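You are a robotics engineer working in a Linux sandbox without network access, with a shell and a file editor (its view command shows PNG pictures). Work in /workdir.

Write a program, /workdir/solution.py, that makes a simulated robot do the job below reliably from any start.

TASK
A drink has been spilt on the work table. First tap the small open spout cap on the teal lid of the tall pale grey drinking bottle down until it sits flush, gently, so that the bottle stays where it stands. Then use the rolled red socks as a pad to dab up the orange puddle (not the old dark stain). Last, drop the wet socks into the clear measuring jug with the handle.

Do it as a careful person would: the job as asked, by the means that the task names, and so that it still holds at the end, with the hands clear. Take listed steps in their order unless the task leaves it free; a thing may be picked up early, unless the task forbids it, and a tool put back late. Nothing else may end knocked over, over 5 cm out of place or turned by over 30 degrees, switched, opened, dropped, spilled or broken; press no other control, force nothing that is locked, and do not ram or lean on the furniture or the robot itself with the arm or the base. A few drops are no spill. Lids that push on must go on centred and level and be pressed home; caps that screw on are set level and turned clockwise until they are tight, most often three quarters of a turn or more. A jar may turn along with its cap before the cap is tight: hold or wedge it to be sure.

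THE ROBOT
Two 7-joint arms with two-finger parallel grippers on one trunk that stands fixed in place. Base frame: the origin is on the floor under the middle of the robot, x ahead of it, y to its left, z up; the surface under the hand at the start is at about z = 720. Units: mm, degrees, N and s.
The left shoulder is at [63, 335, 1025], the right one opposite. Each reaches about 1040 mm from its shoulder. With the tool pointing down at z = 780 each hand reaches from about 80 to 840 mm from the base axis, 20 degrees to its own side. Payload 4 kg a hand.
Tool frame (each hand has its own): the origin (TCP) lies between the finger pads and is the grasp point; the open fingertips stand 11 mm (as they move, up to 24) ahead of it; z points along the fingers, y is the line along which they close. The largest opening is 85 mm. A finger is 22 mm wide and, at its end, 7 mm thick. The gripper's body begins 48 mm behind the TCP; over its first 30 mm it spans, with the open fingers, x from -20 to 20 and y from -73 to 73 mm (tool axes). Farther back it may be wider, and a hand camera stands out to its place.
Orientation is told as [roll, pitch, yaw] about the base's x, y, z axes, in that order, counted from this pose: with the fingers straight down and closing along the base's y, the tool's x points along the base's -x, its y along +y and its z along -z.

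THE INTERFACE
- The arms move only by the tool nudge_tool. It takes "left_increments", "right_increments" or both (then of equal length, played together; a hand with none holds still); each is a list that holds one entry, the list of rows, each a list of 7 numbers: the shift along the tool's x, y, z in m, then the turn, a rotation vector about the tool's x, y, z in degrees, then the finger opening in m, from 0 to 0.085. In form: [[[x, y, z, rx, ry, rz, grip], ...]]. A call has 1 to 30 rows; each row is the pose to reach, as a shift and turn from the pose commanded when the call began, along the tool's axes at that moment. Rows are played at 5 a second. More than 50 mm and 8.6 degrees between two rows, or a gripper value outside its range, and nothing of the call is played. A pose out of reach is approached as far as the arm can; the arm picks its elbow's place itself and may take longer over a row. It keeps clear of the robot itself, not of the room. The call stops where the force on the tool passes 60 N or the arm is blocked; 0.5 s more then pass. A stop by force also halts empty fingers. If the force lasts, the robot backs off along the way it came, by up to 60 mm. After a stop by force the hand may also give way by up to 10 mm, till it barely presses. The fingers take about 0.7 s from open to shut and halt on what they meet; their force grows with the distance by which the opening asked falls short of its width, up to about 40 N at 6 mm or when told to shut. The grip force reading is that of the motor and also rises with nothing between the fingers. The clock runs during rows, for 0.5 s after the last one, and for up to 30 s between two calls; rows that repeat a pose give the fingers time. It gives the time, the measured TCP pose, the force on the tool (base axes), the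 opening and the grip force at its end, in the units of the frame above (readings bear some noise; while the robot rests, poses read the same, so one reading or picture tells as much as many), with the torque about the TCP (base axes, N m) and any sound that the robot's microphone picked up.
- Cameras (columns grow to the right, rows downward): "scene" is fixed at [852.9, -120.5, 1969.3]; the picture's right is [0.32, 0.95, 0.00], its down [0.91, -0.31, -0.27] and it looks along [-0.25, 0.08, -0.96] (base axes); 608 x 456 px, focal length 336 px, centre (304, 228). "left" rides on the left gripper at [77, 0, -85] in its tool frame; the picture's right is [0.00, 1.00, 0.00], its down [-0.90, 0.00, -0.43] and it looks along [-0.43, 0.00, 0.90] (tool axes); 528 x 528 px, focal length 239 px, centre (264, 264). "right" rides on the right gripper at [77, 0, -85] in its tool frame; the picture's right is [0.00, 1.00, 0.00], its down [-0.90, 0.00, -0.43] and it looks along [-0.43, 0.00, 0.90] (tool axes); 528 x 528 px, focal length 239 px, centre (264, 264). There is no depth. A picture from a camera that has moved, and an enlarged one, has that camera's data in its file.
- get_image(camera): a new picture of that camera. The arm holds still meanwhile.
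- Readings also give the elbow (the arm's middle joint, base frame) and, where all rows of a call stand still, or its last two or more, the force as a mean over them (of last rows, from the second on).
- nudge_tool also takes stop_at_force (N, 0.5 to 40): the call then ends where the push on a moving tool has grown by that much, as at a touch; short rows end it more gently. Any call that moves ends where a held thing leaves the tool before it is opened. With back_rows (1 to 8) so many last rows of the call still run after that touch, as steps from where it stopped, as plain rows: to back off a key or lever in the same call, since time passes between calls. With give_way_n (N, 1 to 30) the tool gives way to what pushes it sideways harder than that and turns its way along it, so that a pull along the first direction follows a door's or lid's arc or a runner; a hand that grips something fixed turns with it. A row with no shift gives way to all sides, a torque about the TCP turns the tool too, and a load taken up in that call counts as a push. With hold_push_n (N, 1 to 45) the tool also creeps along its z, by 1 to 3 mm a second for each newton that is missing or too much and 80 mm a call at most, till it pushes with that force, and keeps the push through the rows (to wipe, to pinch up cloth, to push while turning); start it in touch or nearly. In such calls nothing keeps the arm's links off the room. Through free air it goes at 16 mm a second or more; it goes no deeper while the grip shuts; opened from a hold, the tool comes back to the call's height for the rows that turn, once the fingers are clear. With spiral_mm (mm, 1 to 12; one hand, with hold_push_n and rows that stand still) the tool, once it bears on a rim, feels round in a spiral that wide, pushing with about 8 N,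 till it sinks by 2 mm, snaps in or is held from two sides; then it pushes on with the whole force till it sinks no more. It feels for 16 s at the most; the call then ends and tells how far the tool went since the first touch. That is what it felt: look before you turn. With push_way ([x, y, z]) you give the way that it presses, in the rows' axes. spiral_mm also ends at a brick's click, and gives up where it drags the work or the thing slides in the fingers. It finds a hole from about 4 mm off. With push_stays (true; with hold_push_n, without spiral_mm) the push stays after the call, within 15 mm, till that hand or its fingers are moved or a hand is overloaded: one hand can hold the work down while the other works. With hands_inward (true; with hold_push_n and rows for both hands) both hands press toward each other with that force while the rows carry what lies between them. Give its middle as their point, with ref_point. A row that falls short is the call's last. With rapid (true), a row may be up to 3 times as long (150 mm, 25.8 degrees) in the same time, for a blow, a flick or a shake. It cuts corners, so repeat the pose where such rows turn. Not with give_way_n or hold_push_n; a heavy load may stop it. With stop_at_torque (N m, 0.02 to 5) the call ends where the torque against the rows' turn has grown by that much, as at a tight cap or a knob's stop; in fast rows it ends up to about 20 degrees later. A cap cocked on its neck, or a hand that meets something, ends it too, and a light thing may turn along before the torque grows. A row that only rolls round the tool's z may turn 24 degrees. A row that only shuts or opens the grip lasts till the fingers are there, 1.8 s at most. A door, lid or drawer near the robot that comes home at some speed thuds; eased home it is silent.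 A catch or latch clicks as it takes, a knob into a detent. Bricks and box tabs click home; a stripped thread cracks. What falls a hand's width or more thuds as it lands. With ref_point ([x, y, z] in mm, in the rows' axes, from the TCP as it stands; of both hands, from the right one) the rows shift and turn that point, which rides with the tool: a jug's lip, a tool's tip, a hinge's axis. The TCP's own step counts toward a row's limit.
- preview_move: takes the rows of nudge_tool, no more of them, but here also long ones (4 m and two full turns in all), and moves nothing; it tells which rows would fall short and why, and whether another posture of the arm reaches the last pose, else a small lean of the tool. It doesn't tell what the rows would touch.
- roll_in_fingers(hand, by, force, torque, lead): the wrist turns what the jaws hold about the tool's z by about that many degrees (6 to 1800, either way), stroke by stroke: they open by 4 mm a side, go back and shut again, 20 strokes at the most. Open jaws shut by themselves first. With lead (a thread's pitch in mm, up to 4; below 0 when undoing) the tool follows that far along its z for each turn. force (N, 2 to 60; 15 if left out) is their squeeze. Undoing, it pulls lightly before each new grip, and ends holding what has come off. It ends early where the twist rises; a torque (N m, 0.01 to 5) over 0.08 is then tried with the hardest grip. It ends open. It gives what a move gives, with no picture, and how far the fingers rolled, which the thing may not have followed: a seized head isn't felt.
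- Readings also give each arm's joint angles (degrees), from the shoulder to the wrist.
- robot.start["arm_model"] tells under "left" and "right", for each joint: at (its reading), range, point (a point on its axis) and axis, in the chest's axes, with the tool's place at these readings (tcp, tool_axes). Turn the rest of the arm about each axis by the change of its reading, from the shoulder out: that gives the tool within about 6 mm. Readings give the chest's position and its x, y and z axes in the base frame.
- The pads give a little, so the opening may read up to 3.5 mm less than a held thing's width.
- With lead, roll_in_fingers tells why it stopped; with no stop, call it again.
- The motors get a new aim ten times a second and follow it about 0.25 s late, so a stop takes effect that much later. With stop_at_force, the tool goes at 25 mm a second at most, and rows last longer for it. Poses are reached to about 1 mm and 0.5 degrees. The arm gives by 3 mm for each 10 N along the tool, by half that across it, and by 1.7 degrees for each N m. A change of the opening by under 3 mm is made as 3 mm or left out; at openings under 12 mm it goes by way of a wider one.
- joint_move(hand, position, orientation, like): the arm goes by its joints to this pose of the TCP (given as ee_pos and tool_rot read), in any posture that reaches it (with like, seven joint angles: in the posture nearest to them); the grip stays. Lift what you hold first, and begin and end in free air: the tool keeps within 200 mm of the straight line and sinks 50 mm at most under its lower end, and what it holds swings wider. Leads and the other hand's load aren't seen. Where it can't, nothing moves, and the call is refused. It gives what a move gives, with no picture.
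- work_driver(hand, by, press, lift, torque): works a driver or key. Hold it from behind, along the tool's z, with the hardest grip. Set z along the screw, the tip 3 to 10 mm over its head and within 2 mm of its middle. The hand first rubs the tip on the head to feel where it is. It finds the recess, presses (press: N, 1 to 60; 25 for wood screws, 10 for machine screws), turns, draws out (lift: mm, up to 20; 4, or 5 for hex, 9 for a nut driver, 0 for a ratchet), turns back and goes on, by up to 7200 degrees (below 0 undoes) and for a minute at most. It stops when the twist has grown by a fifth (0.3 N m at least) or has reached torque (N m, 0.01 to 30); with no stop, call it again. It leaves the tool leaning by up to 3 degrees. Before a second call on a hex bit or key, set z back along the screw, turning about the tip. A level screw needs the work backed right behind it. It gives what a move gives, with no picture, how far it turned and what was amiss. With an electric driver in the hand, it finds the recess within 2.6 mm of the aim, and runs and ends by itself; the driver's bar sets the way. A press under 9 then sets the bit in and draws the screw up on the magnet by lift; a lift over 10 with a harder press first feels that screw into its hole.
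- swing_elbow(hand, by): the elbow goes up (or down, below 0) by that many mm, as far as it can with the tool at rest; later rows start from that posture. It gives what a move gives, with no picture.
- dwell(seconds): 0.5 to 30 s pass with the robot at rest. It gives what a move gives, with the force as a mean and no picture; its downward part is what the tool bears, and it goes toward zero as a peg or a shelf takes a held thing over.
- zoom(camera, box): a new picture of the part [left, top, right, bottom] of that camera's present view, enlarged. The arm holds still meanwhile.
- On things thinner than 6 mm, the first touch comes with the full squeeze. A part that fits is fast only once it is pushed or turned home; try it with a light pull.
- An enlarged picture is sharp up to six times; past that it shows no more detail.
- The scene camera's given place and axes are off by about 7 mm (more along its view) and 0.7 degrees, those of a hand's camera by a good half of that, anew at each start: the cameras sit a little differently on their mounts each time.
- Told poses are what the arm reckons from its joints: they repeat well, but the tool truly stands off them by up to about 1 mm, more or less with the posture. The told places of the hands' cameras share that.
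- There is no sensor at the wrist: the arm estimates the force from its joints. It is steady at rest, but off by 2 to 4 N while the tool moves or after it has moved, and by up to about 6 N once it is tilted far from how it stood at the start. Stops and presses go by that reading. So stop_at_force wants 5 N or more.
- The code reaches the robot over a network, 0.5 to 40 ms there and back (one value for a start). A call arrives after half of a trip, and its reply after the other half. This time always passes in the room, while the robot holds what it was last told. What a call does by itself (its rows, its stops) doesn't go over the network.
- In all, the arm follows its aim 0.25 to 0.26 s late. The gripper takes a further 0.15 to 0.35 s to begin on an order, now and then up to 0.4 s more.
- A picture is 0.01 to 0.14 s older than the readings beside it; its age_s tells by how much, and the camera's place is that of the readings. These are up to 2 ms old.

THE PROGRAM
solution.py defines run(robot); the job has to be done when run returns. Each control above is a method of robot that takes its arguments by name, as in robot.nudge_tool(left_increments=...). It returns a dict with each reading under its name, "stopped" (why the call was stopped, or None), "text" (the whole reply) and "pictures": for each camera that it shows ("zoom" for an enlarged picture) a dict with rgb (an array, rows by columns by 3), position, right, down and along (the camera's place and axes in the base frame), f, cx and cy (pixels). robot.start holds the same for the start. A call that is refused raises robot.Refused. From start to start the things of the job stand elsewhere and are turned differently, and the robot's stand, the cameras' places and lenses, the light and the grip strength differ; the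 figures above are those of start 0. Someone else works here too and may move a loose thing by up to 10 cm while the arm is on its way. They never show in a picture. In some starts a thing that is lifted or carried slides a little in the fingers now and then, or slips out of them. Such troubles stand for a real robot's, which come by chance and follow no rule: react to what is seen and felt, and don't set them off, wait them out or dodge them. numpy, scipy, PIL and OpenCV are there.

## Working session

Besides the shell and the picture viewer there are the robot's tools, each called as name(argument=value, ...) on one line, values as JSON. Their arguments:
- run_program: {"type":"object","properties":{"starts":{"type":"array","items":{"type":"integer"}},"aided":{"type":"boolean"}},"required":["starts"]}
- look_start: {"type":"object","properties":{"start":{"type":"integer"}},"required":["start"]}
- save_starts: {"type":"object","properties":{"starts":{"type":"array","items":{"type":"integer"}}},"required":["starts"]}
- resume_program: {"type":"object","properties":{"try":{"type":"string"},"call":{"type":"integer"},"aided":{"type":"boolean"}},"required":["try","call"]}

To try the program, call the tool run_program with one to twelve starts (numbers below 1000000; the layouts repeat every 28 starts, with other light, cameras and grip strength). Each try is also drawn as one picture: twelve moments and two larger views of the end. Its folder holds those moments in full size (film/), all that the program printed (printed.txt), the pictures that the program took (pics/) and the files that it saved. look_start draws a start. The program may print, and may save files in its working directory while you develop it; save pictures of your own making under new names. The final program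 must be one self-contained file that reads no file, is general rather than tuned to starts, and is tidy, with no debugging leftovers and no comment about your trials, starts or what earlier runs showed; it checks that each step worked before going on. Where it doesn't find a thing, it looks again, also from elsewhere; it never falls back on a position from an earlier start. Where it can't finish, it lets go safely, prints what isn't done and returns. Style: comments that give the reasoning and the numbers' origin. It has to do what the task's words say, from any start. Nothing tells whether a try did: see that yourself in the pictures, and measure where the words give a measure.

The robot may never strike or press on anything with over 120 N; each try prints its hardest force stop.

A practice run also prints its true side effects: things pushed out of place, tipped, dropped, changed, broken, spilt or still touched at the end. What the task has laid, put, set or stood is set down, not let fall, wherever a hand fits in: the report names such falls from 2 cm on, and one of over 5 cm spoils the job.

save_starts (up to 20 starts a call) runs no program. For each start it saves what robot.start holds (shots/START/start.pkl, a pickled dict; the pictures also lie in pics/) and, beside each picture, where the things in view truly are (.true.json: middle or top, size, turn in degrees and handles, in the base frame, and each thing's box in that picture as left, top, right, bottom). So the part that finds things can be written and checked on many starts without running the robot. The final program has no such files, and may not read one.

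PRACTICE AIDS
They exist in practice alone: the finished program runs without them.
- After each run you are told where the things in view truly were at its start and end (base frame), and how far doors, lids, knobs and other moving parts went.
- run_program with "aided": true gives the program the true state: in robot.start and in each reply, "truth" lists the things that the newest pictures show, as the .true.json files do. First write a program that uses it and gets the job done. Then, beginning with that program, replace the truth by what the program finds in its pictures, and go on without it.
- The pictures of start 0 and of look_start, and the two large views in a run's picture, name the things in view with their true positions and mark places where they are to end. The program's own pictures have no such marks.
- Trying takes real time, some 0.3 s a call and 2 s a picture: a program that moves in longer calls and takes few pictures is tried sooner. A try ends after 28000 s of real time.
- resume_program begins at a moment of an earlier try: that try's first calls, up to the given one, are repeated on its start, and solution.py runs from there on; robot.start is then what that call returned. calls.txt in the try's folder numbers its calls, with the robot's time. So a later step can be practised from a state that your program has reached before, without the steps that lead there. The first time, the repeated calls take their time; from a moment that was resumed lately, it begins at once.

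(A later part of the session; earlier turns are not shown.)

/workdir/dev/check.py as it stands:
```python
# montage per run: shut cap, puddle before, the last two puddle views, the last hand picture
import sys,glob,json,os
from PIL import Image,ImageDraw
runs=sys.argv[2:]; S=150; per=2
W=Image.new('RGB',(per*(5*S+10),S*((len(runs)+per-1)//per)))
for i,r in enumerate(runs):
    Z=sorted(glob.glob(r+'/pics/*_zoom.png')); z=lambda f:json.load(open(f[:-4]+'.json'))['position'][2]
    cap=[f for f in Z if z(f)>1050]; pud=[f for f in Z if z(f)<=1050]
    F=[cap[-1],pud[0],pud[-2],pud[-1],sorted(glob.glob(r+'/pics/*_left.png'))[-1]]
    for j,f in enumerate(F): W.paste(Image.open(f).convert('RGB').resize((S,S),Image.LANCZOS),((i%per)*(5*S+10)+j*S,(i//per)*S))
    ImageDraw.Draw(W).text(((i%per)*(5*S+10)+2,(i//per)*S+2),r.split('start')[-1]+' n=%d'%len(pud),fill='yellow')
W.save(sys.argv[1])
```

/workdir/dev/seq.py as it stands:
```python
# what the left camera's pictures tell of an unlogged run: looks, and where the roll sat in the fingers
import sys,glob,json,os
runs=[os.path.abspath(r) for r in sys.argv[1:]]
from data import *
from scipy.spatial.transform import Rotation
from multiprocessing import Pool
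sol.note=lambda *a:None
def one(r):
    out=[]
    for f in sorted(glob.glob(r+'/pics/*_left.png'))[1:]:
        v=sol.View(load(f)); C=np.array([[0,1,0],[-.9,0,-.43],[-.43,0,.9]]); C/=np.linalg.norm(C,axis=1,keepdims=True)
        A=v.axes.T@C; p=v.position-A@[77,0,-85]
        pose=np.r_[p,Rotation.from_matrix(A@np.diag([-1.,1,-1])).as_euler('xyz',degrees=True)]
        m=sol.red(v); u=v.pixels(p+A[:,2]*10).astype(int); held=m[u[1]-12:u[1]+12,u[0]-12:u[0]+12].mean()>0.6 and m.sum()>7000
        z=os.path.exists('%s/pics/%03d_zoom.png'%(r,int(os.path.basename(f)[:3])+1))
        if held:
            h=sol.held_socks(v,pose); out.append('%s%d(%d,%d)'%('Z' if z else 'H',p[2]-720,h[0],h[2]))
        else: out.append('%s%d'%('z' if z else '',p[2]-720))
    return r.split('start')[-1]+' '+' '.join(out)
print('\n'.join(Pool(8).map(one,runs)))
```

View /workdir/pics/m.png

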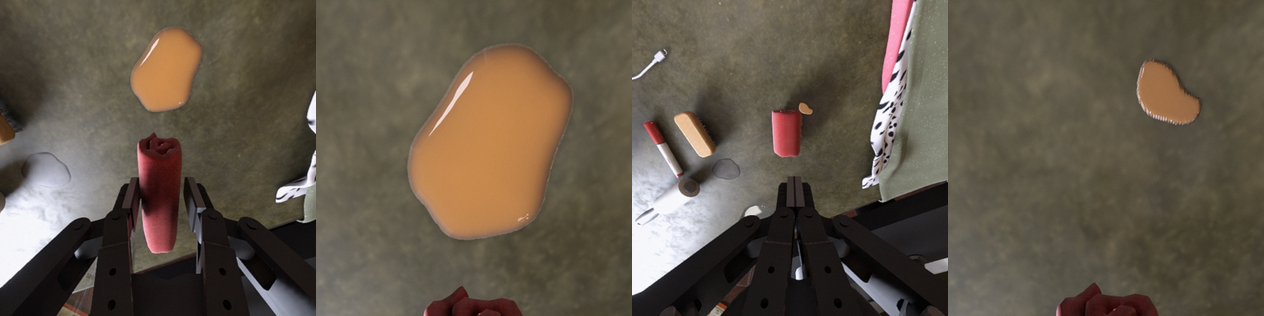

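run_program(starts=[124,125,126,127,128,129,130,131,132,133,134,135])

```text
start 124: the program ran to its end; ended at 121 s after 84 calls; force stops 0; side effects: none; picture: runs/027_start124/film.png
truly, at the start (base frame, mm): spout cap middle [872.0, -190.0, 1012.0], turned to 80.0 degrees (shut 0.0, open 130.0); rolled socks middle [279.0, 187.0, 750.0], turned -18.0 degrees; measuring jug middle [326.0, 323.0, 792.0], turned 170.0 degrees
truly, at the end (base frame, mm): spout cap middle [910.0, -190.0, 991.0], turned to -0.0 degrees (shut 0.0, open 130.0); rolled socks middle [340.0, 321.0, 758.0], turned -24.0 degrees; measuring jug middle [326.0, 323.0, 792.0], turned 170.0 degrees; carry loop middle [876.0, -190.0, 933.0], turned to -0.0 degrees (shut 0.0, open 130.0); bottle lid middle [910.0, -190.0, 952.0], turned 90.0 degrees; small scrubbing brush middle [580.0, 300.0, 737.0], turned -10.0 degrees; marker pen middle [590.0, 400.0, 729.0], turned -20.0 degrees; lint roller middle [485.0, 520.0, 746.0], turned -86.0 degrees; jersey skirt middle [610.0, -321.0, 729.0], its own corners [[417.0, -69.0, 721.0], [589.0, -502.0, 727.0], [732.0, -476.0, 723.0], [828.0, -157.0, 721.0]], 100% lying open; floral skirt middle [570.0, -384.0, 723.0], its own corners [[282.0, -152.0, 721.0], [237.0, -359.0, 721.0], [947.0, -627.0, 721.0], [932.0, -294.0, 721.0]], 100% lying open; maroon skirt middle [406.0, -310.0, 724.0], its own corners [[179.0, -134.0, 685.0], [182.0, -286.0, 673.0], [755.0, -565.0, 726.0], [834.0, -351.0, 726.0]], 100% lying open
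truly, parts that move: spout cap turns from 0 (shut) to 130 (open) degrees: 80 at the start, -0 to 80 on the way, -0 at the end; carry loop turns from 0 (shut) to 130 (open) degrees: -0 at the start, -0 to -0 on the way, -0 at the end; house key turns from -50 (shut) to 50 (open) degrees: -0 at the start, -0 to -0 on the way, -0 at the end; door key turns from -50 (shut) to 50 (open) degrees: -0 at the start, -0 to -0 on the way, -0 at the end; leather key strap turns from -25 (shut) to 90 (open) degrees: -0.8 at the start, -0.8 to -0.8 on the way, -0.8 at the end; left temple turns from 0 (shut) to 90 (open) degrees: -0 at the start, -0 to -0 on the way, -0 at the end
Done: the cap is shut, the puddle is dabbed up and the socks are in the jug.

start 125: the program ran to its end; ended at 134 s after 85 calls; force stops 0; side effects: none; picture: runs/027_start125/film.png
truly, at the start (base frame, mm): spout cap middle [872.0, -190.0, 1012.0], turned to 80.0 degrees (shut 0.0, open 130.0); rolled socks middle [290.0, 102.0, 750.0], turned -75.0 degrees; measuring jug middle [335.0, 373.0, 792.0], turned -78.0 degrees
truly, at the end (base frame, mm): spout cap middle [911.0, -190.0, 991.0], turned to -0.0 degrees (shut 0.0, open 130.0); rolled socks middle [332.0, 387.0, 758.0], turned -23.0 degrees; measuring jug middle [335.0, 372.0, 792.0], turned -78.0 degrees; carry loop middle [876.0, -190.0, 933.0], turned to -0.0 degrees (shut 0.0, open 130.0); bottle lid middle [910.0, -190.0, 952.0], turned 90.0 degrees; small scrubbing brush middle [580.0, 300.0, 737.0], turned -10.0 degrees; marker pen middle [590.0, 400.0, 729.0], turned -20.0 degrees; lint roller middle [485.0, 520.0, 746.0], turned -86.0 degrees; jersey skirt middle [610.0, -321.0, 729.0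], its own corners [[417.0, -69.0, 721.0], [589.0, -502.0, 727.0], [732.0, -476.0, 723.0], [828.0, -157.0, 721.0]], 100% lying open; floral skirt middle [571.0, -384.0, 723.0], its own corners [[282.0, -151.0, 721.0], [237.0, -359.0, 721.0], [947.0, -626.0, 721.0], [932.0, -294.0, 721.0]], 100% lying open; maroon skirt middle [406.0, -310.0, 724.0], its own corners [[179.0, -134.0, 685.0], [182.0, -286.0, 673.0], [755.0, -565.0, 726.0], [834.0, -351.0, 726.0]], 100% lying open
truly, parts that move: spout cap turns from 0 (shut) to 130 (open) degrees: 80 at the start, -0 to 80 on the way, -0 at the end; carry loop turns from 0 (shut) to 130 (open) degrees: -0 at the start, -0 to -0 on the way, -0 at the end; house key turns from -50 (shut) to 50 (open) degrees: -0 at the start, -0 to -0 on the way, -0 at the end; door key turns from -50 (shut) to 50 (open) degrees: -0 at the start, -0 to -0 on the way, -0 at the end; leather key strap turns from -25 (shut) to 90 (open) degrees: -0.8 at the start, -0.8 to -0.8 on the way, -0.8 at the end; left temple turns from 0 (shut) to 90 (open) degrees: -0 at the start, -0 to -0 on the way, -0 at the end
Done: the cap is shut, the puddle is dabbed up and the socks are in the jug.

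start 126: the program ran to its end; ended at 119 s after 80 calls; force stops 0; side effects: none; picture: runs/027_start126/film.png
truly, at the start (base frame, mm): spout cap middle [872.0, -140.0, 1012.0], turned to 80.0 degrees (shut 0.0, open 130.0); rolled socks middle [347.0, 174.0, 750.0], turned -118.0 degrees; measuring jug middle [370.0, 340.0, 792.0], turned 36.0 degrees; pocket skirt middle [388.0, -165.0, 726.0], its own corners [[176.0, 60.0, 690.0], [181.0, -193.0, 658.0], [749.0, -352.0, 730.0], [792.0, -133.0, 741.0]], 100% lying open; spotted skirt middle [456.0, -150.0, 727.0], its own corners [[257.0, 89.0, 721.0], [216.0, -177.0, 721.0], [680.0, -408.0, 729.0], [765.0, -197.0, 732.0]], 100% lying open
truly, at the end (base frame, mm): spout cap middle [910.0, -140.0, 991.0], turned to -0.0 degrees (shut 0.0, open 130.0); rolled socks middle [357.0, 332.0, 758.0], turned -112.0 degrees; measuring jug middle [370.0, 340.0, 792.0], turned 36.0 degrees; carry loop middle [876.0, -140.0, 933.0], turned to -0.0 degrees (shut 0.0, open 130.0); small scrubbing brush middle [580.0, 350.0, 737.0], turned -10.0 degrees; bottle lid middle [910.0, -140.0, 952.0], turned 90.0 degrees; floral skirt middle [570.0, -334.0, 723.0], its own corners [[282.0, -102.0, 721.0], [237.0, -309.0, 721.0], [947.0, -577.0, 721.0], [932.0, -244.0, 721.0]], 100% lying open; maroon skirt middle [406.0, -260.0, 724.0], its own corners [[179.0, -84.0, 685.0], [182.0, -236.0, 673.0], [755.0, -515.0, 726.0], [834.0, -301.0, 726.0]], 100% lying open; marker pen middle [590.0, 450.0, 729.0], turned -20.0 degrees; jersey skirt middle [610.0, -271.0, 729.0], its own corners [[417.0, -19.0, 721.0], [589.0, -452.0, 727.0], [732.0, -426.0, 723.0], [828.0, -107.0, 721.0]], 100% lying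 open
truly, parts that move: spout cap turns from 0 (shut) to 130 (open) degrees: 80 at the start, -0 to 80 on the way, -0 at the end; carry loop turns from 0 (shut) to 130 (open) degrees: -0 at the start, -0 to -0 on the way, -0 at the end; house key turns from -50 (shut) to 50 (open) degrees: -0 at the start, -0 to -0 on the way, -0 at the end; door key turns from -50 (shut) to 50 (open) degrees: -0 at the start, -0 to -0 on the way, -0 at the end; leather key strap turns from -25 (shut) to 90 (open) degrees: -0.8 at the start, -0.8 to -0.8 on the way, -0.8 at the end; left temple turns from 0 (shut) to 90 (open) degrees: -0 at the start, -0 to -0 on the way, -0 at the end
Done: the cap is shut, the puddle is dabbed up and the socks are in the jug.

start 127: the program ran to its end; ended at 146 s after 94 calls; force stops 0; side effects: none; picture: runs/027_start127/film.png
truly, at the start (base frame, mm): spout cap middle [872.0, -190.0, 1012.0], turned to 80.0 degrees (shut 0.0, open 130.0); rolled socks middle [451.0, 323.0, 750.0], turned -95.0 degrees; measuring jug middle [294.0, 550.0, 792.0], turned -1.0 degrees
truly, at the end (base frame, mm): spout cap middle [910.0, -190.0, 991.0], turned to -0.0 degrees (shut 0.0, open 130.0); rolled socks middle [279.0, 550.0, 757.0], turned 148.0 degrees; measuring jug middle [294.0, 550.0, 792.0], turned -1.0 degrees; carry loop middle [876.0, -190.0, 933.0], turned to -0.0 degrees (shut 0.0, open 130.0); bottle lid middle [910.0, -190.0, 952.0], turned 90.0 degrees; small scrubbing brush middle [580.0, 300.0, 737.0], turned -10.0 degrees; marker pen middle [590.0, 400.0, 729.0], turned -20.0 degrees; lint roller middle [485.0, 520.0, 746.0], turned -86.0 degrees; jersey skirt middle [610.0, -321.0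, 729.0], its own corners [[417.0, -69.0, 721.0], [589.0, -502.0, 727.0], [732.0, -476.0, 723.0], [828.0, -157.0, 721.0]], 100% lying open; floral skirt middle [570.0, -384.0, 723.0], its own corners [[282.0, -152.0, 721.0], [237.0, -359.0, 721.0], [947.0, -627.0, 721.0], [932.0, -294.0, 721.0]], 100% lying open; maroon skirt middle [406.0, -310.0, 724.0], its own corners [[179.0, -134.0, 685.0], [182.0, -286.0, 673.0], [755.0, -565.0, 726.0], [834.0, -351.0, 726.0]], 100% lying open
truly, parts that move: spout cap turns from 0 (shut) to 130 (open) degrees: 80 at the start, -0 to 80 on the way, -0 at the end; carry loop turns from 0 (shut) to 130 (open) degrees: -0 at the start, -0 to -0 on the way, -0 at the end; house key turns from -50 (shut) to 50 (open) degrees: -0 at the start, -0 to -0 on the way, -0 at the end; door key turns from -50 (shut) to 50 (open) degrees: -0 at the start, -0 to -0 on the way, -0 at the end; leather key strap turns from -25 (shut) to 90 (open) degrees: -0.8 at the start, -0.8 to -0.8 on the way, -0.8 at the end; left temple turns from 0 (shut) to 90 (open) degrees: -0 at the start, -0 to -0 on the way, -0 at the end
Done: the cap is shut, the puddle is dabbed up and the socks are in the jug.

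start 128: the program ran to its end; ended at 139 s after 89 calls; force stops 0; side effects: none; picture: runs/027_start128/film.png
truly, at the start (base frame, mm): spout cap middle [872.0, -190.0, 1012.0], turned to 80.0 degrees (shut 0.0, open 130.0); rolled socks middle [395.0, 259.0, 750.0], turned -118.0 degrees; measuring jug middle [362.0, 433.0, 792.0], turned -78.0 degrees; pocket skirt middle [388.0, -215.0, 726.0], its own corners [[176.0, 10.0, 690.0], [181.0, -243.0, 658.0], [749.0, -402.0, 730.0], [792.0, -183.0, 741.0]], 100% lying open
truly, at the end (base frame, mm): spout cap middle [910.0, -190.0, 991.0], turned to -0.0 degrees (shut 0.0, open 130.0); rolled socks middle [359.0, 446.0, 758.0], turned -22.0 degrees; measuring jug middle [362.0, 432.0, 792.0], turned -77.0 degrees; carry loop middle [876.0, -190.0, 933.0], turned to -0.0 degrees (shut 0.0, open 130.0); bottle lid middle [910.0, -190.0, 952.0], turned 90.0 degrees; small scrubbing brush middle [580.0, 300.0, 737.0], turned -10.0 degrees; marker pen middle [590.0, 400.0, 729.0], turned -20.0 degrees; lint roller middle [485.0, 520.0, 746.0], turned -86.0 degrees; jersey skirt middle [610.0, -321.0, 729.0], its own corners [[417.0, -69.0, 721.0], [589.0, -502.0, 727.0], [732.0, -476.0, 723.0], [828.0, -157.0, 721.0]], 100% lying open; floral skirt middle [570.0, -384.0, 723.0], its own corners [[282.0, -152.0, 721.0], [237.0, -359.0, 721.0], [947.0, -627.0, 721.0], [932.0, -294.0, 721.0]], 100% lying open; maroon skirt middle [406.0, -310.0, 724.0], its own corners [[179.0, -134.0, 685.0], [182.0, -286.0, 673.0], [755.0, -565.0, 726.0], [834.0, -351.0, 726.0]], 100% lying open
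truly, parts that move: spout cap turns from 0 (shut) to 130 (open) degrees: 80 at the start, -0 to 80 on the way, -0 at the end; carry loop turns from 0 (shut) to 130 (open) degrees: -0 at the start, -0 to -0 on the way, -0 at the end; house key turns from -50 (shut) to 50 (open) degrees: -0 at the start, -0 to -0 on the way, -0 at the end; door key turns from -50 (shut) to 50 (open) degrees: -0 at the start, -0 to -0 on the way, -0 at the end; leather key strap turns from -25 (shut) to 90 (open) degrees: -0.8 at the start, -0.8 to -0.8 on the way, -0.8 at the end; left temple turns from 0 (shut) to 90 (open) degrees: -0 at the start, -0 to -0 on the way, -0 at the end
Done: the cap is shut, the puddle is dabbed up and the socks are in the jug.

start 129: the program ran to its end; ended at 126 s after 84 calls; force stops 0; side effects: none; picture: runs/027_start129/film.png
truly, at the start (base frame, mm): spout cap middle [872.0, -190.0, 1012.0], turned to 80.0 degrees (shut 0.0, open 130.0); rolled socks middle [289.0, 157.0, 750.0], turned 32.0 degrees; measuring jug middle [330.0, 389.0, 792.0], turned 33.0 degrees
truly, at the end (base frame, mm): spout cap middle [910.0, -190.0, 991.0], turned to -0.0 degrees (shut 0.0, open 130.0); rolled socks middle [318.0, 381.0, 760.0], turned -28.0 degrees; measuring jug middle [330.0, 389.0, 792.0], turned 33.0 degrees; carry loop middle [876.0, -190.0, 933.0], turned to -0.0 degrees (shut 0.0, open 130.0); bottle lid middle [910.0, -190.0, 952.0], turned 90.0 degrees; small scrubbing brush middle [580.0, 300.0, 737.0], turned -10.0 degrees; marker pen middle [590.0, 400.0, 729.0], turned -20.0 degrees; lint roller middle [485.0, 520.0, 746.0], turned -86.0 degrees; jersey skirt middle [610.0, -321.0, 729.0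], its own corners [[417.0, -69.0, 721.0], [589.0, -502.0, 727.0], [732.0, -476.0, 723.0], [828.0, -157.0, 721.0]], 100% lying open; floral skirt middle [570.0, -384.0, 723.0], its own corners [[282.0, -152.0, 721.0], [237.0, -359.0, 721.0], [947.0, -627.0, 721.0], [932.0, -294.0, 721.0]], 100% lying open; maroon skirt middle [406.0, -310.0, 724.0], its own corners [[179.0, -134.0, 685.0], [182.0, -286.0, 673.0], [755.0, -565.0, 726.0], [834.0, -351.0, 726.0]], 100% lying open
truly, parts that move: spout cap turns from 0 (shut) to 130 (open) degrees: 80 at the start, -0 to 80 on the way, -0 at the end; carry loop turns from 0 (shut) to 130 (open) degrees: -0 at the start, -0 to -0 on the way, -0 at the end; house key turns from -50 (shut) to 50 (open) degrees: -0 at the start, -0 to -0 on the way, -0 at the end; door key turns from -50 (shut) to 50 (open) degrees: -0 at the start, -0 to -0 on the way, -0 at the end; leather key strap turns from -25 (shut) to 90 (open) degrees: -0.8 at the start, -0.8 to -0.8 on the way, -0.8 at the end; left temple turns from 0 (shut) to 90 (open) degrees: -0 at the start, -0 to -0 on the way, -0 at the end
Done: the cap is shut, the puddle is dabbed up and the socks are in the jug.

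start 130: the program ran to its end; ended at 135 s after 88 calls; force stops 0; side effects: none; picture: runs/027_start130/film.png
truly, at the start (base frame, mm): spout cap middle [872.0, -190.0, 1012.0], turned to 80.0 degrees (shut 0.0, open 130.0); rolled socks middle [229.0, 133.0, 750.0], turned -89.0 degrees; measuring jug middle [295.0, 285.0, 792.0], turned 176.0 degrees; pocket skirt middle [388.0, -215.0, 726.0], its own corners [[176.0, 10.0, 690.0], [181.0, -243.0, 658.0], [749.0, -402.0, 730.0], [792.0, -183.0, 741.0]], 100% lying open; spotted skirt middle [456.0, -200.0, 727.0], its own corners [[257.0, 39.0, 721.0], [215.0, -227.0, 721.0], [680.0, -458.0, 729.0], [765.0, -247.0, 732.0]], 100% lying open
truly, at the end (base frame, mm): spout cap middle [910.0, -190.0, 991.0], turned to -0.0 degrees (shut 0.0, open 130.0); rolled socks middle [310.0, 284.0, 758.0], turned -126.0 degrees; measuring jug middle [296.0, 285.0, 792.0], turned 176.0 degrees; carry loop middle [876.0, -190.0, 933.0], turned to -0.0 degrees (shut 0.0, open 130.0); bottle lid middle [910.0, -190.0, 952.0], turned 90.0 degrees; small scrubbing brush middle [580.0, 300.0, 737.0], turned -10.0 degrees; marker pen middle [590.0, 400.0, 729.0], turned -20.0 degrees; lint roller middle [485.0, 520.0, 746.0], turned -86.0 degrees; jersey skirt middle [610.0, -321.0, 729.0], its own corners [[417.0, -69.0, 721.0], [589.0, -502.0, 727.0], [732.0, -476.0, 723.0], [828.0, -157.0, 721.0]], 100% lying open; floral skirt middle [570.0, -384.0, 723.0], its own corners [[282.0, -152.0, 721.0], [237.0, -359.0, 721.0], [947.0, -627.0, 721.0], [932.0, -294.0, 721.0]], 100% lying open; maroon skirt middle [406.0, -310.0, 724.0], its own corners [[179.0, -134.0, 685.0], [182.0, -286.0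, 673.0], [755.0, -565.0, 726.0], [834.0, -351.0, 726.0]], 100% lying open
truly, parts that move: spout cap turns from 0 (shut) to 130 (open) degrees: 80 at the start, -0 to 80 on the way, -0 at the end; carry loop turns from 0 (shut) to 130 (open) degrees: -0 at the start, -0 to -0 on the way, -0 at the end; house key turns from -50 (shut) to 50 (open) degrees: -0 at the start, -0 to -0 on the way, -0 at the end; door key turns from -50 (shut) to 50 (open) degrees: -0 at the start, -0 to -0 on the way, -0 at the end; leather key strap turns from -25 (shut) to 90 (open) degrees: -0.8 at the start, -0.8 to -0.8 on the way, -0.8 at the end; left temple turns from 0 (shut) to 90 (open) degrees: -0 at the start, -0 to -0 on the way, -0 at the end
Done: the cap is shut, the puddle is dabbed up and the socks are in the jug.

start 131: the program ran to its end; ended at 141 s after 88 calls; force stops 0; side effects: olive skirt is still touched; picture: runs/027_start131/film.png
truly, at the start (base frame, mm): spout cap middle [872.0, -190.0, 1012.0], turned to 80.0 degrees (shut 0.0, open 130.0); rolled socks middle [448.0, 210.0, 750.0], turned -4.0 degrees; measuring jug middle [297.0, 551.0, 792.0], turned -20.0 degrees; pocket skirt middle [388.0, -215.0, 726.0], its own corners [[176.0, 10.0, 690.0], [181.0, -243.0, 658.0], [749.0, -402.0, 730.0], [792.0, -183.0, 741.0]], 100% lying open
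truly, at the end (base frame, mm): spout cap middle [910.0, -190.0, 991.0], turned to -0.0 degrees (shut 0.0, open 130.0); rolled socks middle [283.0, 556.0, 758.0], turned -30.0 degrees; measuring jug middle [297.0, 551.0, 792.0], turned -20.0 degrees; carry loop middle [876.0, -190.0, 933.0], turned to -0.0 degrees (shut 0.0, open 130.0); bottle lid middle [910.0, -190.0, 952.0], turned 90.0 degrees; small scrubbing brush middle [580.0, 300.0, 737.0], turned -10.0 degrees; marker pen middle [590.0, 400.0, 729.0], turned -20.0 degrees; lint roller middle [485.0, 520.0, 746.0], turned -86.0 degrees; jersey skirt middle [610.0, -321.0, 729.0], its own corners [[417.0, -69.0, 721.0], [589.0, -502.0, 727.0], [732.0, -476.0, 723.0], [828.0, -157.0, 721.0]], 100% lying open; floral skirt middle [570.0, -384.0, 723.0], its own corners [[282.0, -152.0, 721.0], [237.0, -359.0, 721.0], [947.0, -627.0, 721.0], [932.0, -294.0, 721.0]], 100% lying open; maroon skirt middle [406.0, -310.0, 724.0], its own corners [[179.0, -134.0, 685.0], [182.0, -286.0, 673.0], [755.0, -565.0, 726.0], [834.0, -351.0, 726.0]], 100% lying open
truly, parts that move: spout cap turns from 0 (shut) to 130 (open) degrees: 80 at the start, -0 to 80 on the way, -0 at the end; carry loop turns from 0 (shut) to 130 (open) degrees: -0 at the start, -0 to -0 on the way, -0 at the end; house key turns from -50 (shut) to 50 (open) degrees: -0 at the start, -0 to -0 on the way, -0 at the end; door key turns from -50 (shut) to 50 (open) degrees: -0 at the start, -0 to -0 on the way, -0 at the end; leather key strap turns from -25 (shut) to 90 (open) degrees: -0.8 at the start, -0.8 to -0.8 on the way, -0.8 at the end; left temple turns from 0 (shut) to 90 (open) degrees: -0 at the start, -0 to -0 on the way, -0 at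 the end
Done: the cap is shut, the puddle is dabbed up and the socks are in the jug.

start 132: the program ran to its end; ended at 127 s after 85 calls; force stops 0; side effects: none; picture: runs/027_start132/film.png
truly, at the start (base frame, mm): spout cap middle [872.0, -140.0, 1012.0], turned to 80.0 degrees (shut 0.0, open 130.0); rolled socks middle [228.0, 147.0, 750.0], turned 93.0 degrees; measuring jug middle [276.0, 338.0, 792.0], turned 15.0 degrees; pocket skirt middle [388.0, -165.0, 726.0], its own corners [[176.0, 60.0, 690.0], [181.0, -193.0, 658.0], [749.0, -352.0, 730.0], [792.0, -133.0, 741.0]], 100% lying open; spotted skirt middle [456.0, -150.0, 727.0], its own corners [[257.0, 89.0, 721.0], [216.0, -177.0, 721.0], [680.0, -408.0, 729.0], [765.0, -197.0, 732.0]], 100% lying open; maroon skirt middle [406.0, -260.0, 724.0], its own corners [[179.0, -84.0, 685.0], [182.0, -236.0, 673.0], [755.0, -515.0, 726.0], [834.0, -301.0, 726.0]], 100% lying open
truly, at the end (base frame, mm): spout cap middle [910.0, -140.0, 991.0], turned to -0.0 degrees (shut 0.0, open 130.0); rolled socks middle [262.0, 334.0, 759.0], turned 155.0 degrees; measuring jug middle [276.0, 338.0, 792.0], turned 15.0 degrees; carry loop middle [876.0, -140.0, 933.0], turned to -0.0 degrees (shut 0.0, open 130.0); small scrubbing brush middle [580.0, 350.0, 737.0], turned -10.0 degrees; bottle lid middle [910.0, -140.0, 952.0], turned 90.0 degrees; floral skirt middle [570.0, -334.0, 723.0], its own corners [[282.0, -102.0, 721.0], [237.0, -309.0, 721.0], [947.0, -577.0, 721.0], [932.0, -244.0, 721.0]], 100% lying open; marker pen middle [590.0, 450.0, 729.0], turned -20.0 degrees; maroon skirt middle [406.0, -260.0, 724.0], its own corners [[179.0, -84.0, 685.0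], [182.0, -236.0, 673.0], [755.0, -515.0, 726.0], [834.0, -301.0, 726.0]], 100% lying open; jersey skirt middle [610.0, -271.0, 729.0], its own corners [[417.0, -19.0, 721.0], [589.0, -452.0, 727.0], [732.0, -426.0, 723.0], [828.0, -107.0, 721.0]], 100% lying open
truly, parts that move: spout cap turns from 0 (shut) to 130 (open) degrees: 80 at the start, -0 to 80 on the way, -0 at the end; carry loop turns from 0 (shut) to 130 (open) degrees: -0 at the start, -0 to -0 on the way, -0 at the end; house key turns from -50 (shut) to 50 (open) degrees: -0 at the start, -0 to -0 on the way, -0 at the end; door key turns from -50 (shut) to 50 (open) degrees: -0 at the start, -0 to -0 on the way, -0 at the end; leather key strap turns from -25 (shut) to 90 (open) degrees: -0.8 at the start, -0.8 to -0.8 on the way, -0.8 at the end; left temple turns from 0 (shut) to 90 (open) degrees: -0 at the start, -0 to -0 on the way, -0 at the end
Done: the cap is shut, the puddle is dabbed up and the socks are in the jug.

start 133: the program ran to its end; ended at 124 s after 82 calls; force stops 0; side effects: none; picture: runs/027_start133/film.png
truly, at the start (base frame, mm): spout cap middle [872.0, -140.0, 1012.0], turned to 80.0 degrees (shut 0.0, open 130.0); rolled socks middle [361.0, 222.0, 750.0], turned 46.0 degrees; measuring jug middle [307.0, 509.0, 792.0], turned -101.0 degrees; pocket skirt middle [388.0, -165.0, 726.0], its own corners [[176.0, 60.0, 690.0], [181.0, -193.0, 658.0], [749.0, -352.0, 730.0], [792.0, -133.0, 741.0]], 100% lying open; spotted skirt middle [456.0, -150.0, 727.0], its own corners [[257.0, 89.0, 721.0], [216.0, -177.0, 721.0], [680.0, -408.0, 729.0], [765.0, -197.0, 732.0]], 100% lying open
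truly, at the end (base frame, mm): spout cap middle [910.0, -140.0, 991.0], turned to -0.0 degrees (shut 0.0, open 130.0); rolled socks middle [310.0, 523.0, 756.0], turned -21.0 degrees; measuring jug middle [307.0, 509.0, 792.0], turned -101.0 degrees; carry loop middle [876.0, -140.0, 933.0], turned to -0.0 degrees (shut 0.0, open 130.0); small scrubbing brush middle [580.0, 350.0, 737.0], turned -10.0 degrees; bottle lid middle [910.0, -140.0, 952.0], turned 90.0 degrees; floral skirt middle [570.0, -334.0, 723.0], its own corners [[282.0, -102.0, 721.0], [237.0, -309.0, 721.0], [947.0, -577.0, 721.0], [932.0, -244.0, 721.0]], 100% lying open; marker pen middle [590.0, 450.0, 729.0], turned -20.0 degrees; maroon skirt middle [406.0, -260.0, 724.0], its own corners [[179.0, -84.0, 685.0], [182.0, -236.0, 673.0], [755.0, -515.0, 726.0], [834.0, -301.0, 726.0]], 100% lying open; jersey skirt middle [610.0, -271.0, 729.0], its own corners [[417.0, -19.0, 721.0], [589.0, -452.0, 727.0], [732.0, -426.0, 723.0], [828.0, -107.0, 721.0]], 100% lying open
truly, parts that move: spout cap turns from 0 (shut) to 130 (open) degrees: 80 at the start, -0 to 80 on the way, -0 at the end; carry loop turns from 0 (shut) to 130 (open) degrees: -0 at the start, -0 to -0 on the way, -0 at the end; house key turns from -50 (shut) to 50 (open) degrees: -0 at the start, -0 to -0 on the way, -0 at the end; door key turns from -50 (shut) to 50 (open) degrees: -0 at the start, -0 to -0 on the way, -0 at the end; leather key strap turns from -25 (shut) to 90 (open) degrees: -0.8 at the start, -0.8 to -0.8 on the way, -0.8 at the end; left temple turns from 0 (shut) to 90 (open) degrees: -0 at the start, -0 to -0 on the way, -0 at the end
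Done: the cap is shut, the puddle is dabbed up and the socks are in the jug.

start 134: the program ran to its end; ended at 137 s after 90 calls; force stops 0; side effects: none; picture: runs/027_start134/film.png
truly, at the start (base frame, mm): spout cap middle [872.0, -140.0, 1012.0], turned to 80.0 degrees (shut 0.0, open 130.0); rolled socks middle [247.0, 208.0, 750.0], turned 156.0 degrees; measuring jug middle [277.0, 537.0, 792.0], turned -154.0 degrees; pocket skirt middle [388.0, -165.0, 726.0], its own corners [[176.0, 60.0, 690.0], [181.0, -193.0, 658.0], [749.0, -352.0, 730.0], [792.0, -133.0, 741.0]], 100% lying open; spotted skirt middle [456.0, -150.0, 727.0], its own corners [[257.0, 89.0, 721.0], [216.0, -177.0, 721.0], [680.0, -408.0, 729.0], [765.0, -197.0, 732.0]], 100% lying open
truly, at the end (base frame, mm): spout cap middle [910.0, -140.0, 991.0], turned to -0.0 degrees (shut 0.0, open 130.0); rolled socks middle [291.0, 543.0, 761.0], turned 157.0 degrees; measuring jug middle [277.0, 537.0, 792.0], turned -154.0 degrees; carry loop middle [876.0, -140.0, 933.0], turned to -0.0 degrees (shut 0.0, open 130.0); small scrubbing brush middle [580.0, 350.0, 737.0], turned -10.0 degrees; bottle lid middle [910.0, -140.0, 952.0], turned 90.0 degrees; floral skirt middle [570.0, -334.0, 723.0], its own corners [[282.0, -102.0, 721.0], [237.0, -309.0, 721.0], [947.0, -577.0, 721.0], [932.0, -244.0, 721.0]], 100% lying open; marker pen middle [590.0, 450.0, 729.0], turned -20.0 degrees; maroon skirt middle [406.0, -260.0, 724.0], its own corners [[179.0, -84.0, 685.0], [182.0, -236.0, 673.0], [755.0, -515.0, 726.0], [834.0, -301.0, 726.0]], 100% lying open; jersey skirt middle [610.0, -271.0, 729.0], its own corners [[417.0, -19.0, 721.0],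 [589.0, -452.0, 727.0], [732.0, -426.0, 723.0], [828.0, -107.0, 721.0]], 100% lying open
truly, parts that move: spout cap turns from 0 (shut) to 130 (open) degrees: 80 at the start, -0 to 80 on the way, -0 at the end; carry loop turns from 0 (shut) to 130 (open) degrees: -0 at the start, -0 to -0 on the way, -0 at the end; house key turns from -50 (shut) to 50 (open) degrees: -0 at the start, -0 to -0 on the way, -0 at the end; door key turns from -50 (shut) to 50 (open) degrees: -0 at the start, -0 to -0 on the way, -0 at the end; leather key strap turns from -25 (shut) to 90 (open) degrees: -0.8 at the start, -0.8 to -0.8 on the way, -0.8 at the end; left temple turns from 0 (shut) to 90 (open) degrees: -0 at the start, -0 to -0 on the way, -0 at the end
Done: the cap is shut, the puddle is dabbed up and the socks are in the jug.

start 135: the program ran to its end; ended at 130 s after 84 calls; force stops 0; side effects: none; picture: runs/027_start135/film.png
truly, at the start (base frame, mm): spout cap middle [922.0, -190.0, 1012.0], turned to 80.0 degrees (shut 0.0, open 130.0); rolled socks middle [298.0, 177.0, 750.0], turned -43.0 degrees; measuring jug middle [387.0, 394.0, 792.0], turned -101.0 degrees; pocket skirt middle [438.0, -215.0, 726.0], its own corners [[226.0, 10.0, 690.0], [231.0, -243.0, 658.0], [799.0, -402.0, 730.0], [842.0, -183.0, 741.0]], 100% lying open; spotted skirt middle [506.0, -200.0, 727.0], its own corners [[307.0, 39.0, 721.0], [265.0, -227.0, 721.0], [730.0, -458.0, 729.0], [815.0, -247.0, 732.0]], 100% lying open
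truly, at the end (base frame, mm): spout cap middle [960.0, -190.0, 991.0], turned to -0.0 degrees (shut 0.0, open 130.0); rolled socks middle [390.0, 408.0, 757.0], turned -24.0 degrees; measuring jug middle [387.0, 394.0, 792.0], turned -101.0 degrees; carry loop middle [926.0, -190.0, 933.0], turned to -0.0 degrees (shut 0.0, open 130.0); small scrubbing brush middle [630.0, 300.0, 737.0], turned -10.0 degrees; maroon skirt middle [456.0, -310.0, 724.0], its own corners [[229.0, -134.0, 685.0], [232.0, -286.0, 673.0], [805.0, -565.0, 726.0], [884.0, -351.0, 726.0]], 100% lying open; lint roller middle [535.0, 520.0, 746.0], turned -86.0 degrees; bottle lid middle [960.0, -190.0, 952.0], turned 90.0 degrees; jersey skirt middle [660.0, -321.0, 729.0], its own corners [[467.0, -69.0, 721.0], [639.0, -502.0, 727.0], [782.0, -476.0, 723.0], [878.0, -157.0, 721.0]], 100% lying open; marker pen middle [640.0, 400.0, 729.0], turned -20.0 degrees; floral skirt middle [620.0, -384.0, 723.0], its own corners [[332.0, -152.0, 721.0], [287.0, -359.0, 721.0], [997.0, -627.0, 721.0], [982.0, -294.0, 721.0]], 100% lying open
truly, parts that move: spout cap turns from 0 (shut) to 130 (open) degrees: 80 at the start, -0 to 80 on the way, -0 at the end; carry loop turns from 0 (shut) to 130 (open) degrees: -0 at the start, -0 to -0 on the way, -0 at the end; house key turns from -50 (shut) to 50 (open) degrees: -0 at the start, -0 to -0 on the way, -0 at the end; door key turns from -50 (shut) to 50 (open) degrees: -0 at the start, -0 to -0 on the way, -0 at the end; leather key strap turns from -25 (shut) to 90 (open) degrees: -0.8 at the start, -0.8 to -0.8 on the way, -0.8 at the end; left temple turns from 0 (shut) to 90 (open) degrees: -0 at the start, -0 to -0 on the way, -0 at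 the end
Done: the cap is shut, the puddle is dabbed up and the socks are in the jug.
```

```bash
cd /workdir && python3 dev/check.py pics/check027.png runs/027_*; (cd dev; python3 seq.py ../runs/027_*); diff solution.py runs/027_start135/solution.py && echo same; grep -nE 'trial|start [0-9]|runs|debug|TODO|print\(' solution.py
```

```text
124 430 289 289 200 H98(0,0) Z100(-3,14) Z98(-3,15) Z148(-3,14) H229(-3,15) H143(-3,13) 228
125 429 290 289 198 H97(-1,70) Z98(-1,11) Z98(-2,0) Z148(-2,0) H229(0,0) H144(-1,0) 229
126 430 289 289 199 H96(0,0) Z98(3,0) Z98(1,2) Z149(0,12) H228(-5,13) H144(-5,15) 229
127 428 290 290 428 200 H96(0,0) Z99(0,12) Z98(-1,13) Z97(-1,14) Z147(-1,14) H229(-1,14) H144(-1,14) 230
128 429 290 290 199 99 199 97 Z98(4,11) Z96(4,11) Z146(3,12) H229(2,13) H144(3,13) 229
129 429 289 289 198 H94(0,0) Z99(-3,23) Z97(-3,22) Z147(-3,23) H227(-3,23) H141(-4,26) 227
130 429 287 288 198 H96(0,0) Z99(0,6) Z96(-2,5) Z97(-2,6) Z147(-3,11) H228(-2,7) H142(-4,10) 228
131 429 289 289 289 430 199 H98(1,59) Z98(0,5) Z98(1,-11) Z148(0,-10) H229(1,-13) H143(1,-14) 229
132 429 290 290 199 H96(0,0) Z98(1,12) Z98(1,13) Z148(1,13) H229(1,12) H143(1,12) 228
133 429 289 289 429 200 H98(0,0) Z99(-2,16) Z97(-2,16) Z148(-2,17) H227(-2,18) H142(-3,18) 227
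134 429 289 289 429 199 100 Z100(-1,10) Z98(-1,10) Z148(-1,12) H229(-3,14) H143(-2,13) 229
135 429 289 289 200 H94(0,0) Z100(-3,17) Z98(-3,18) Z149(-3,18) H229(-3,19) H144(-3,18) 229
same
412:    """For each cell, how much of a circle round it runs along edges (1 at most)."""
443:    """How much of a polyline runs along edges."""
1030:        print("Done: the cap is shut, the puddle is dabbed up and the socks are in the jug.")
1032:        print("Not done: %s (%s)." % (", ".join(steps[cleaner.dry:]), reason))
```

View /workdir/pics/check027.png

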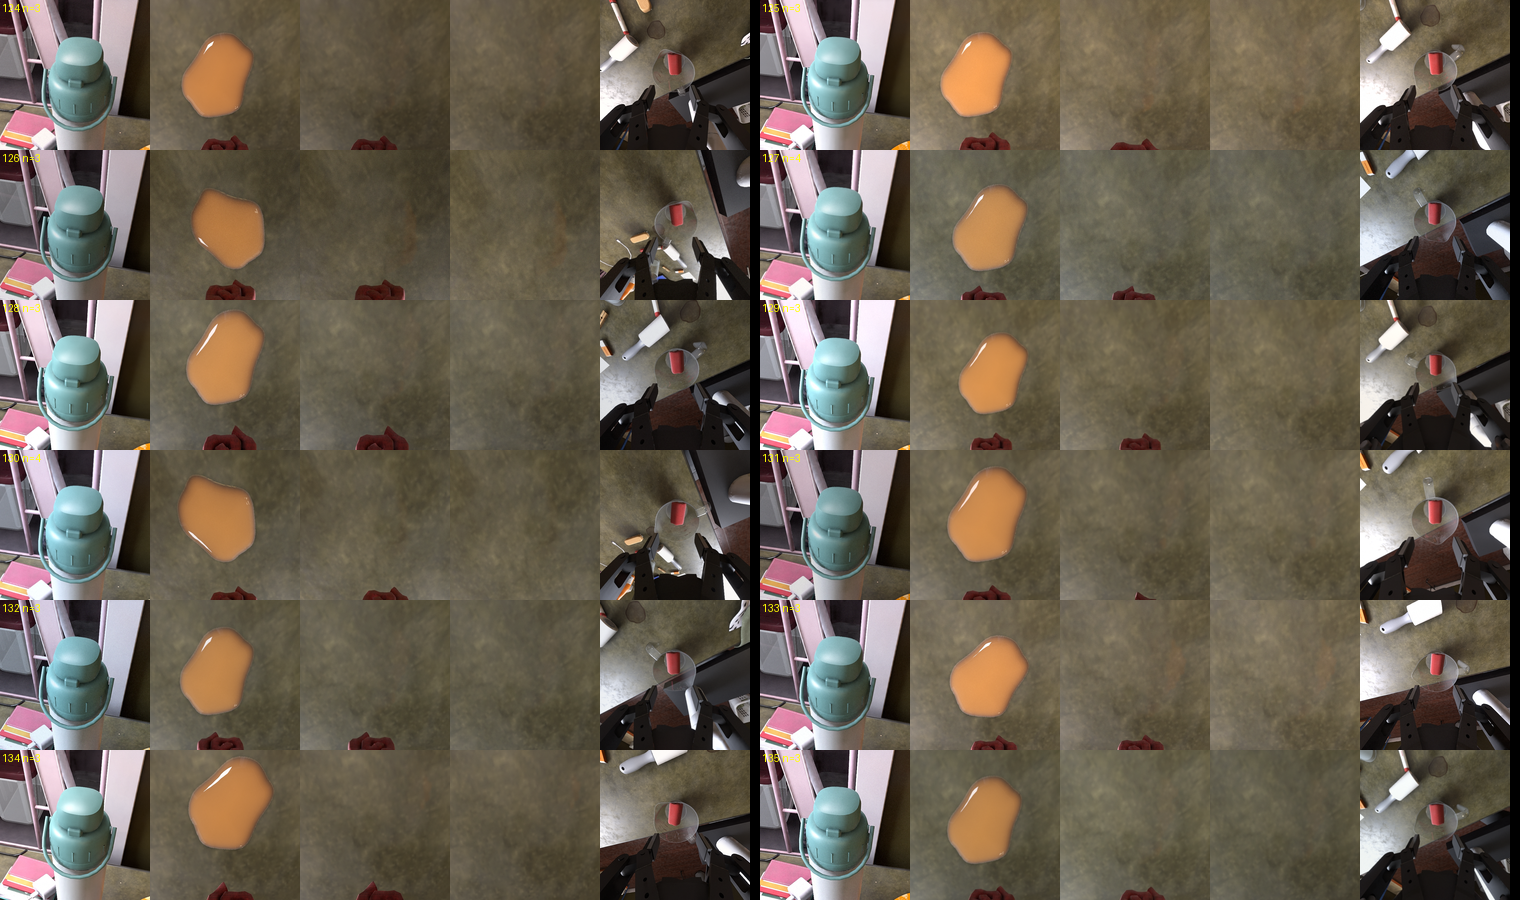

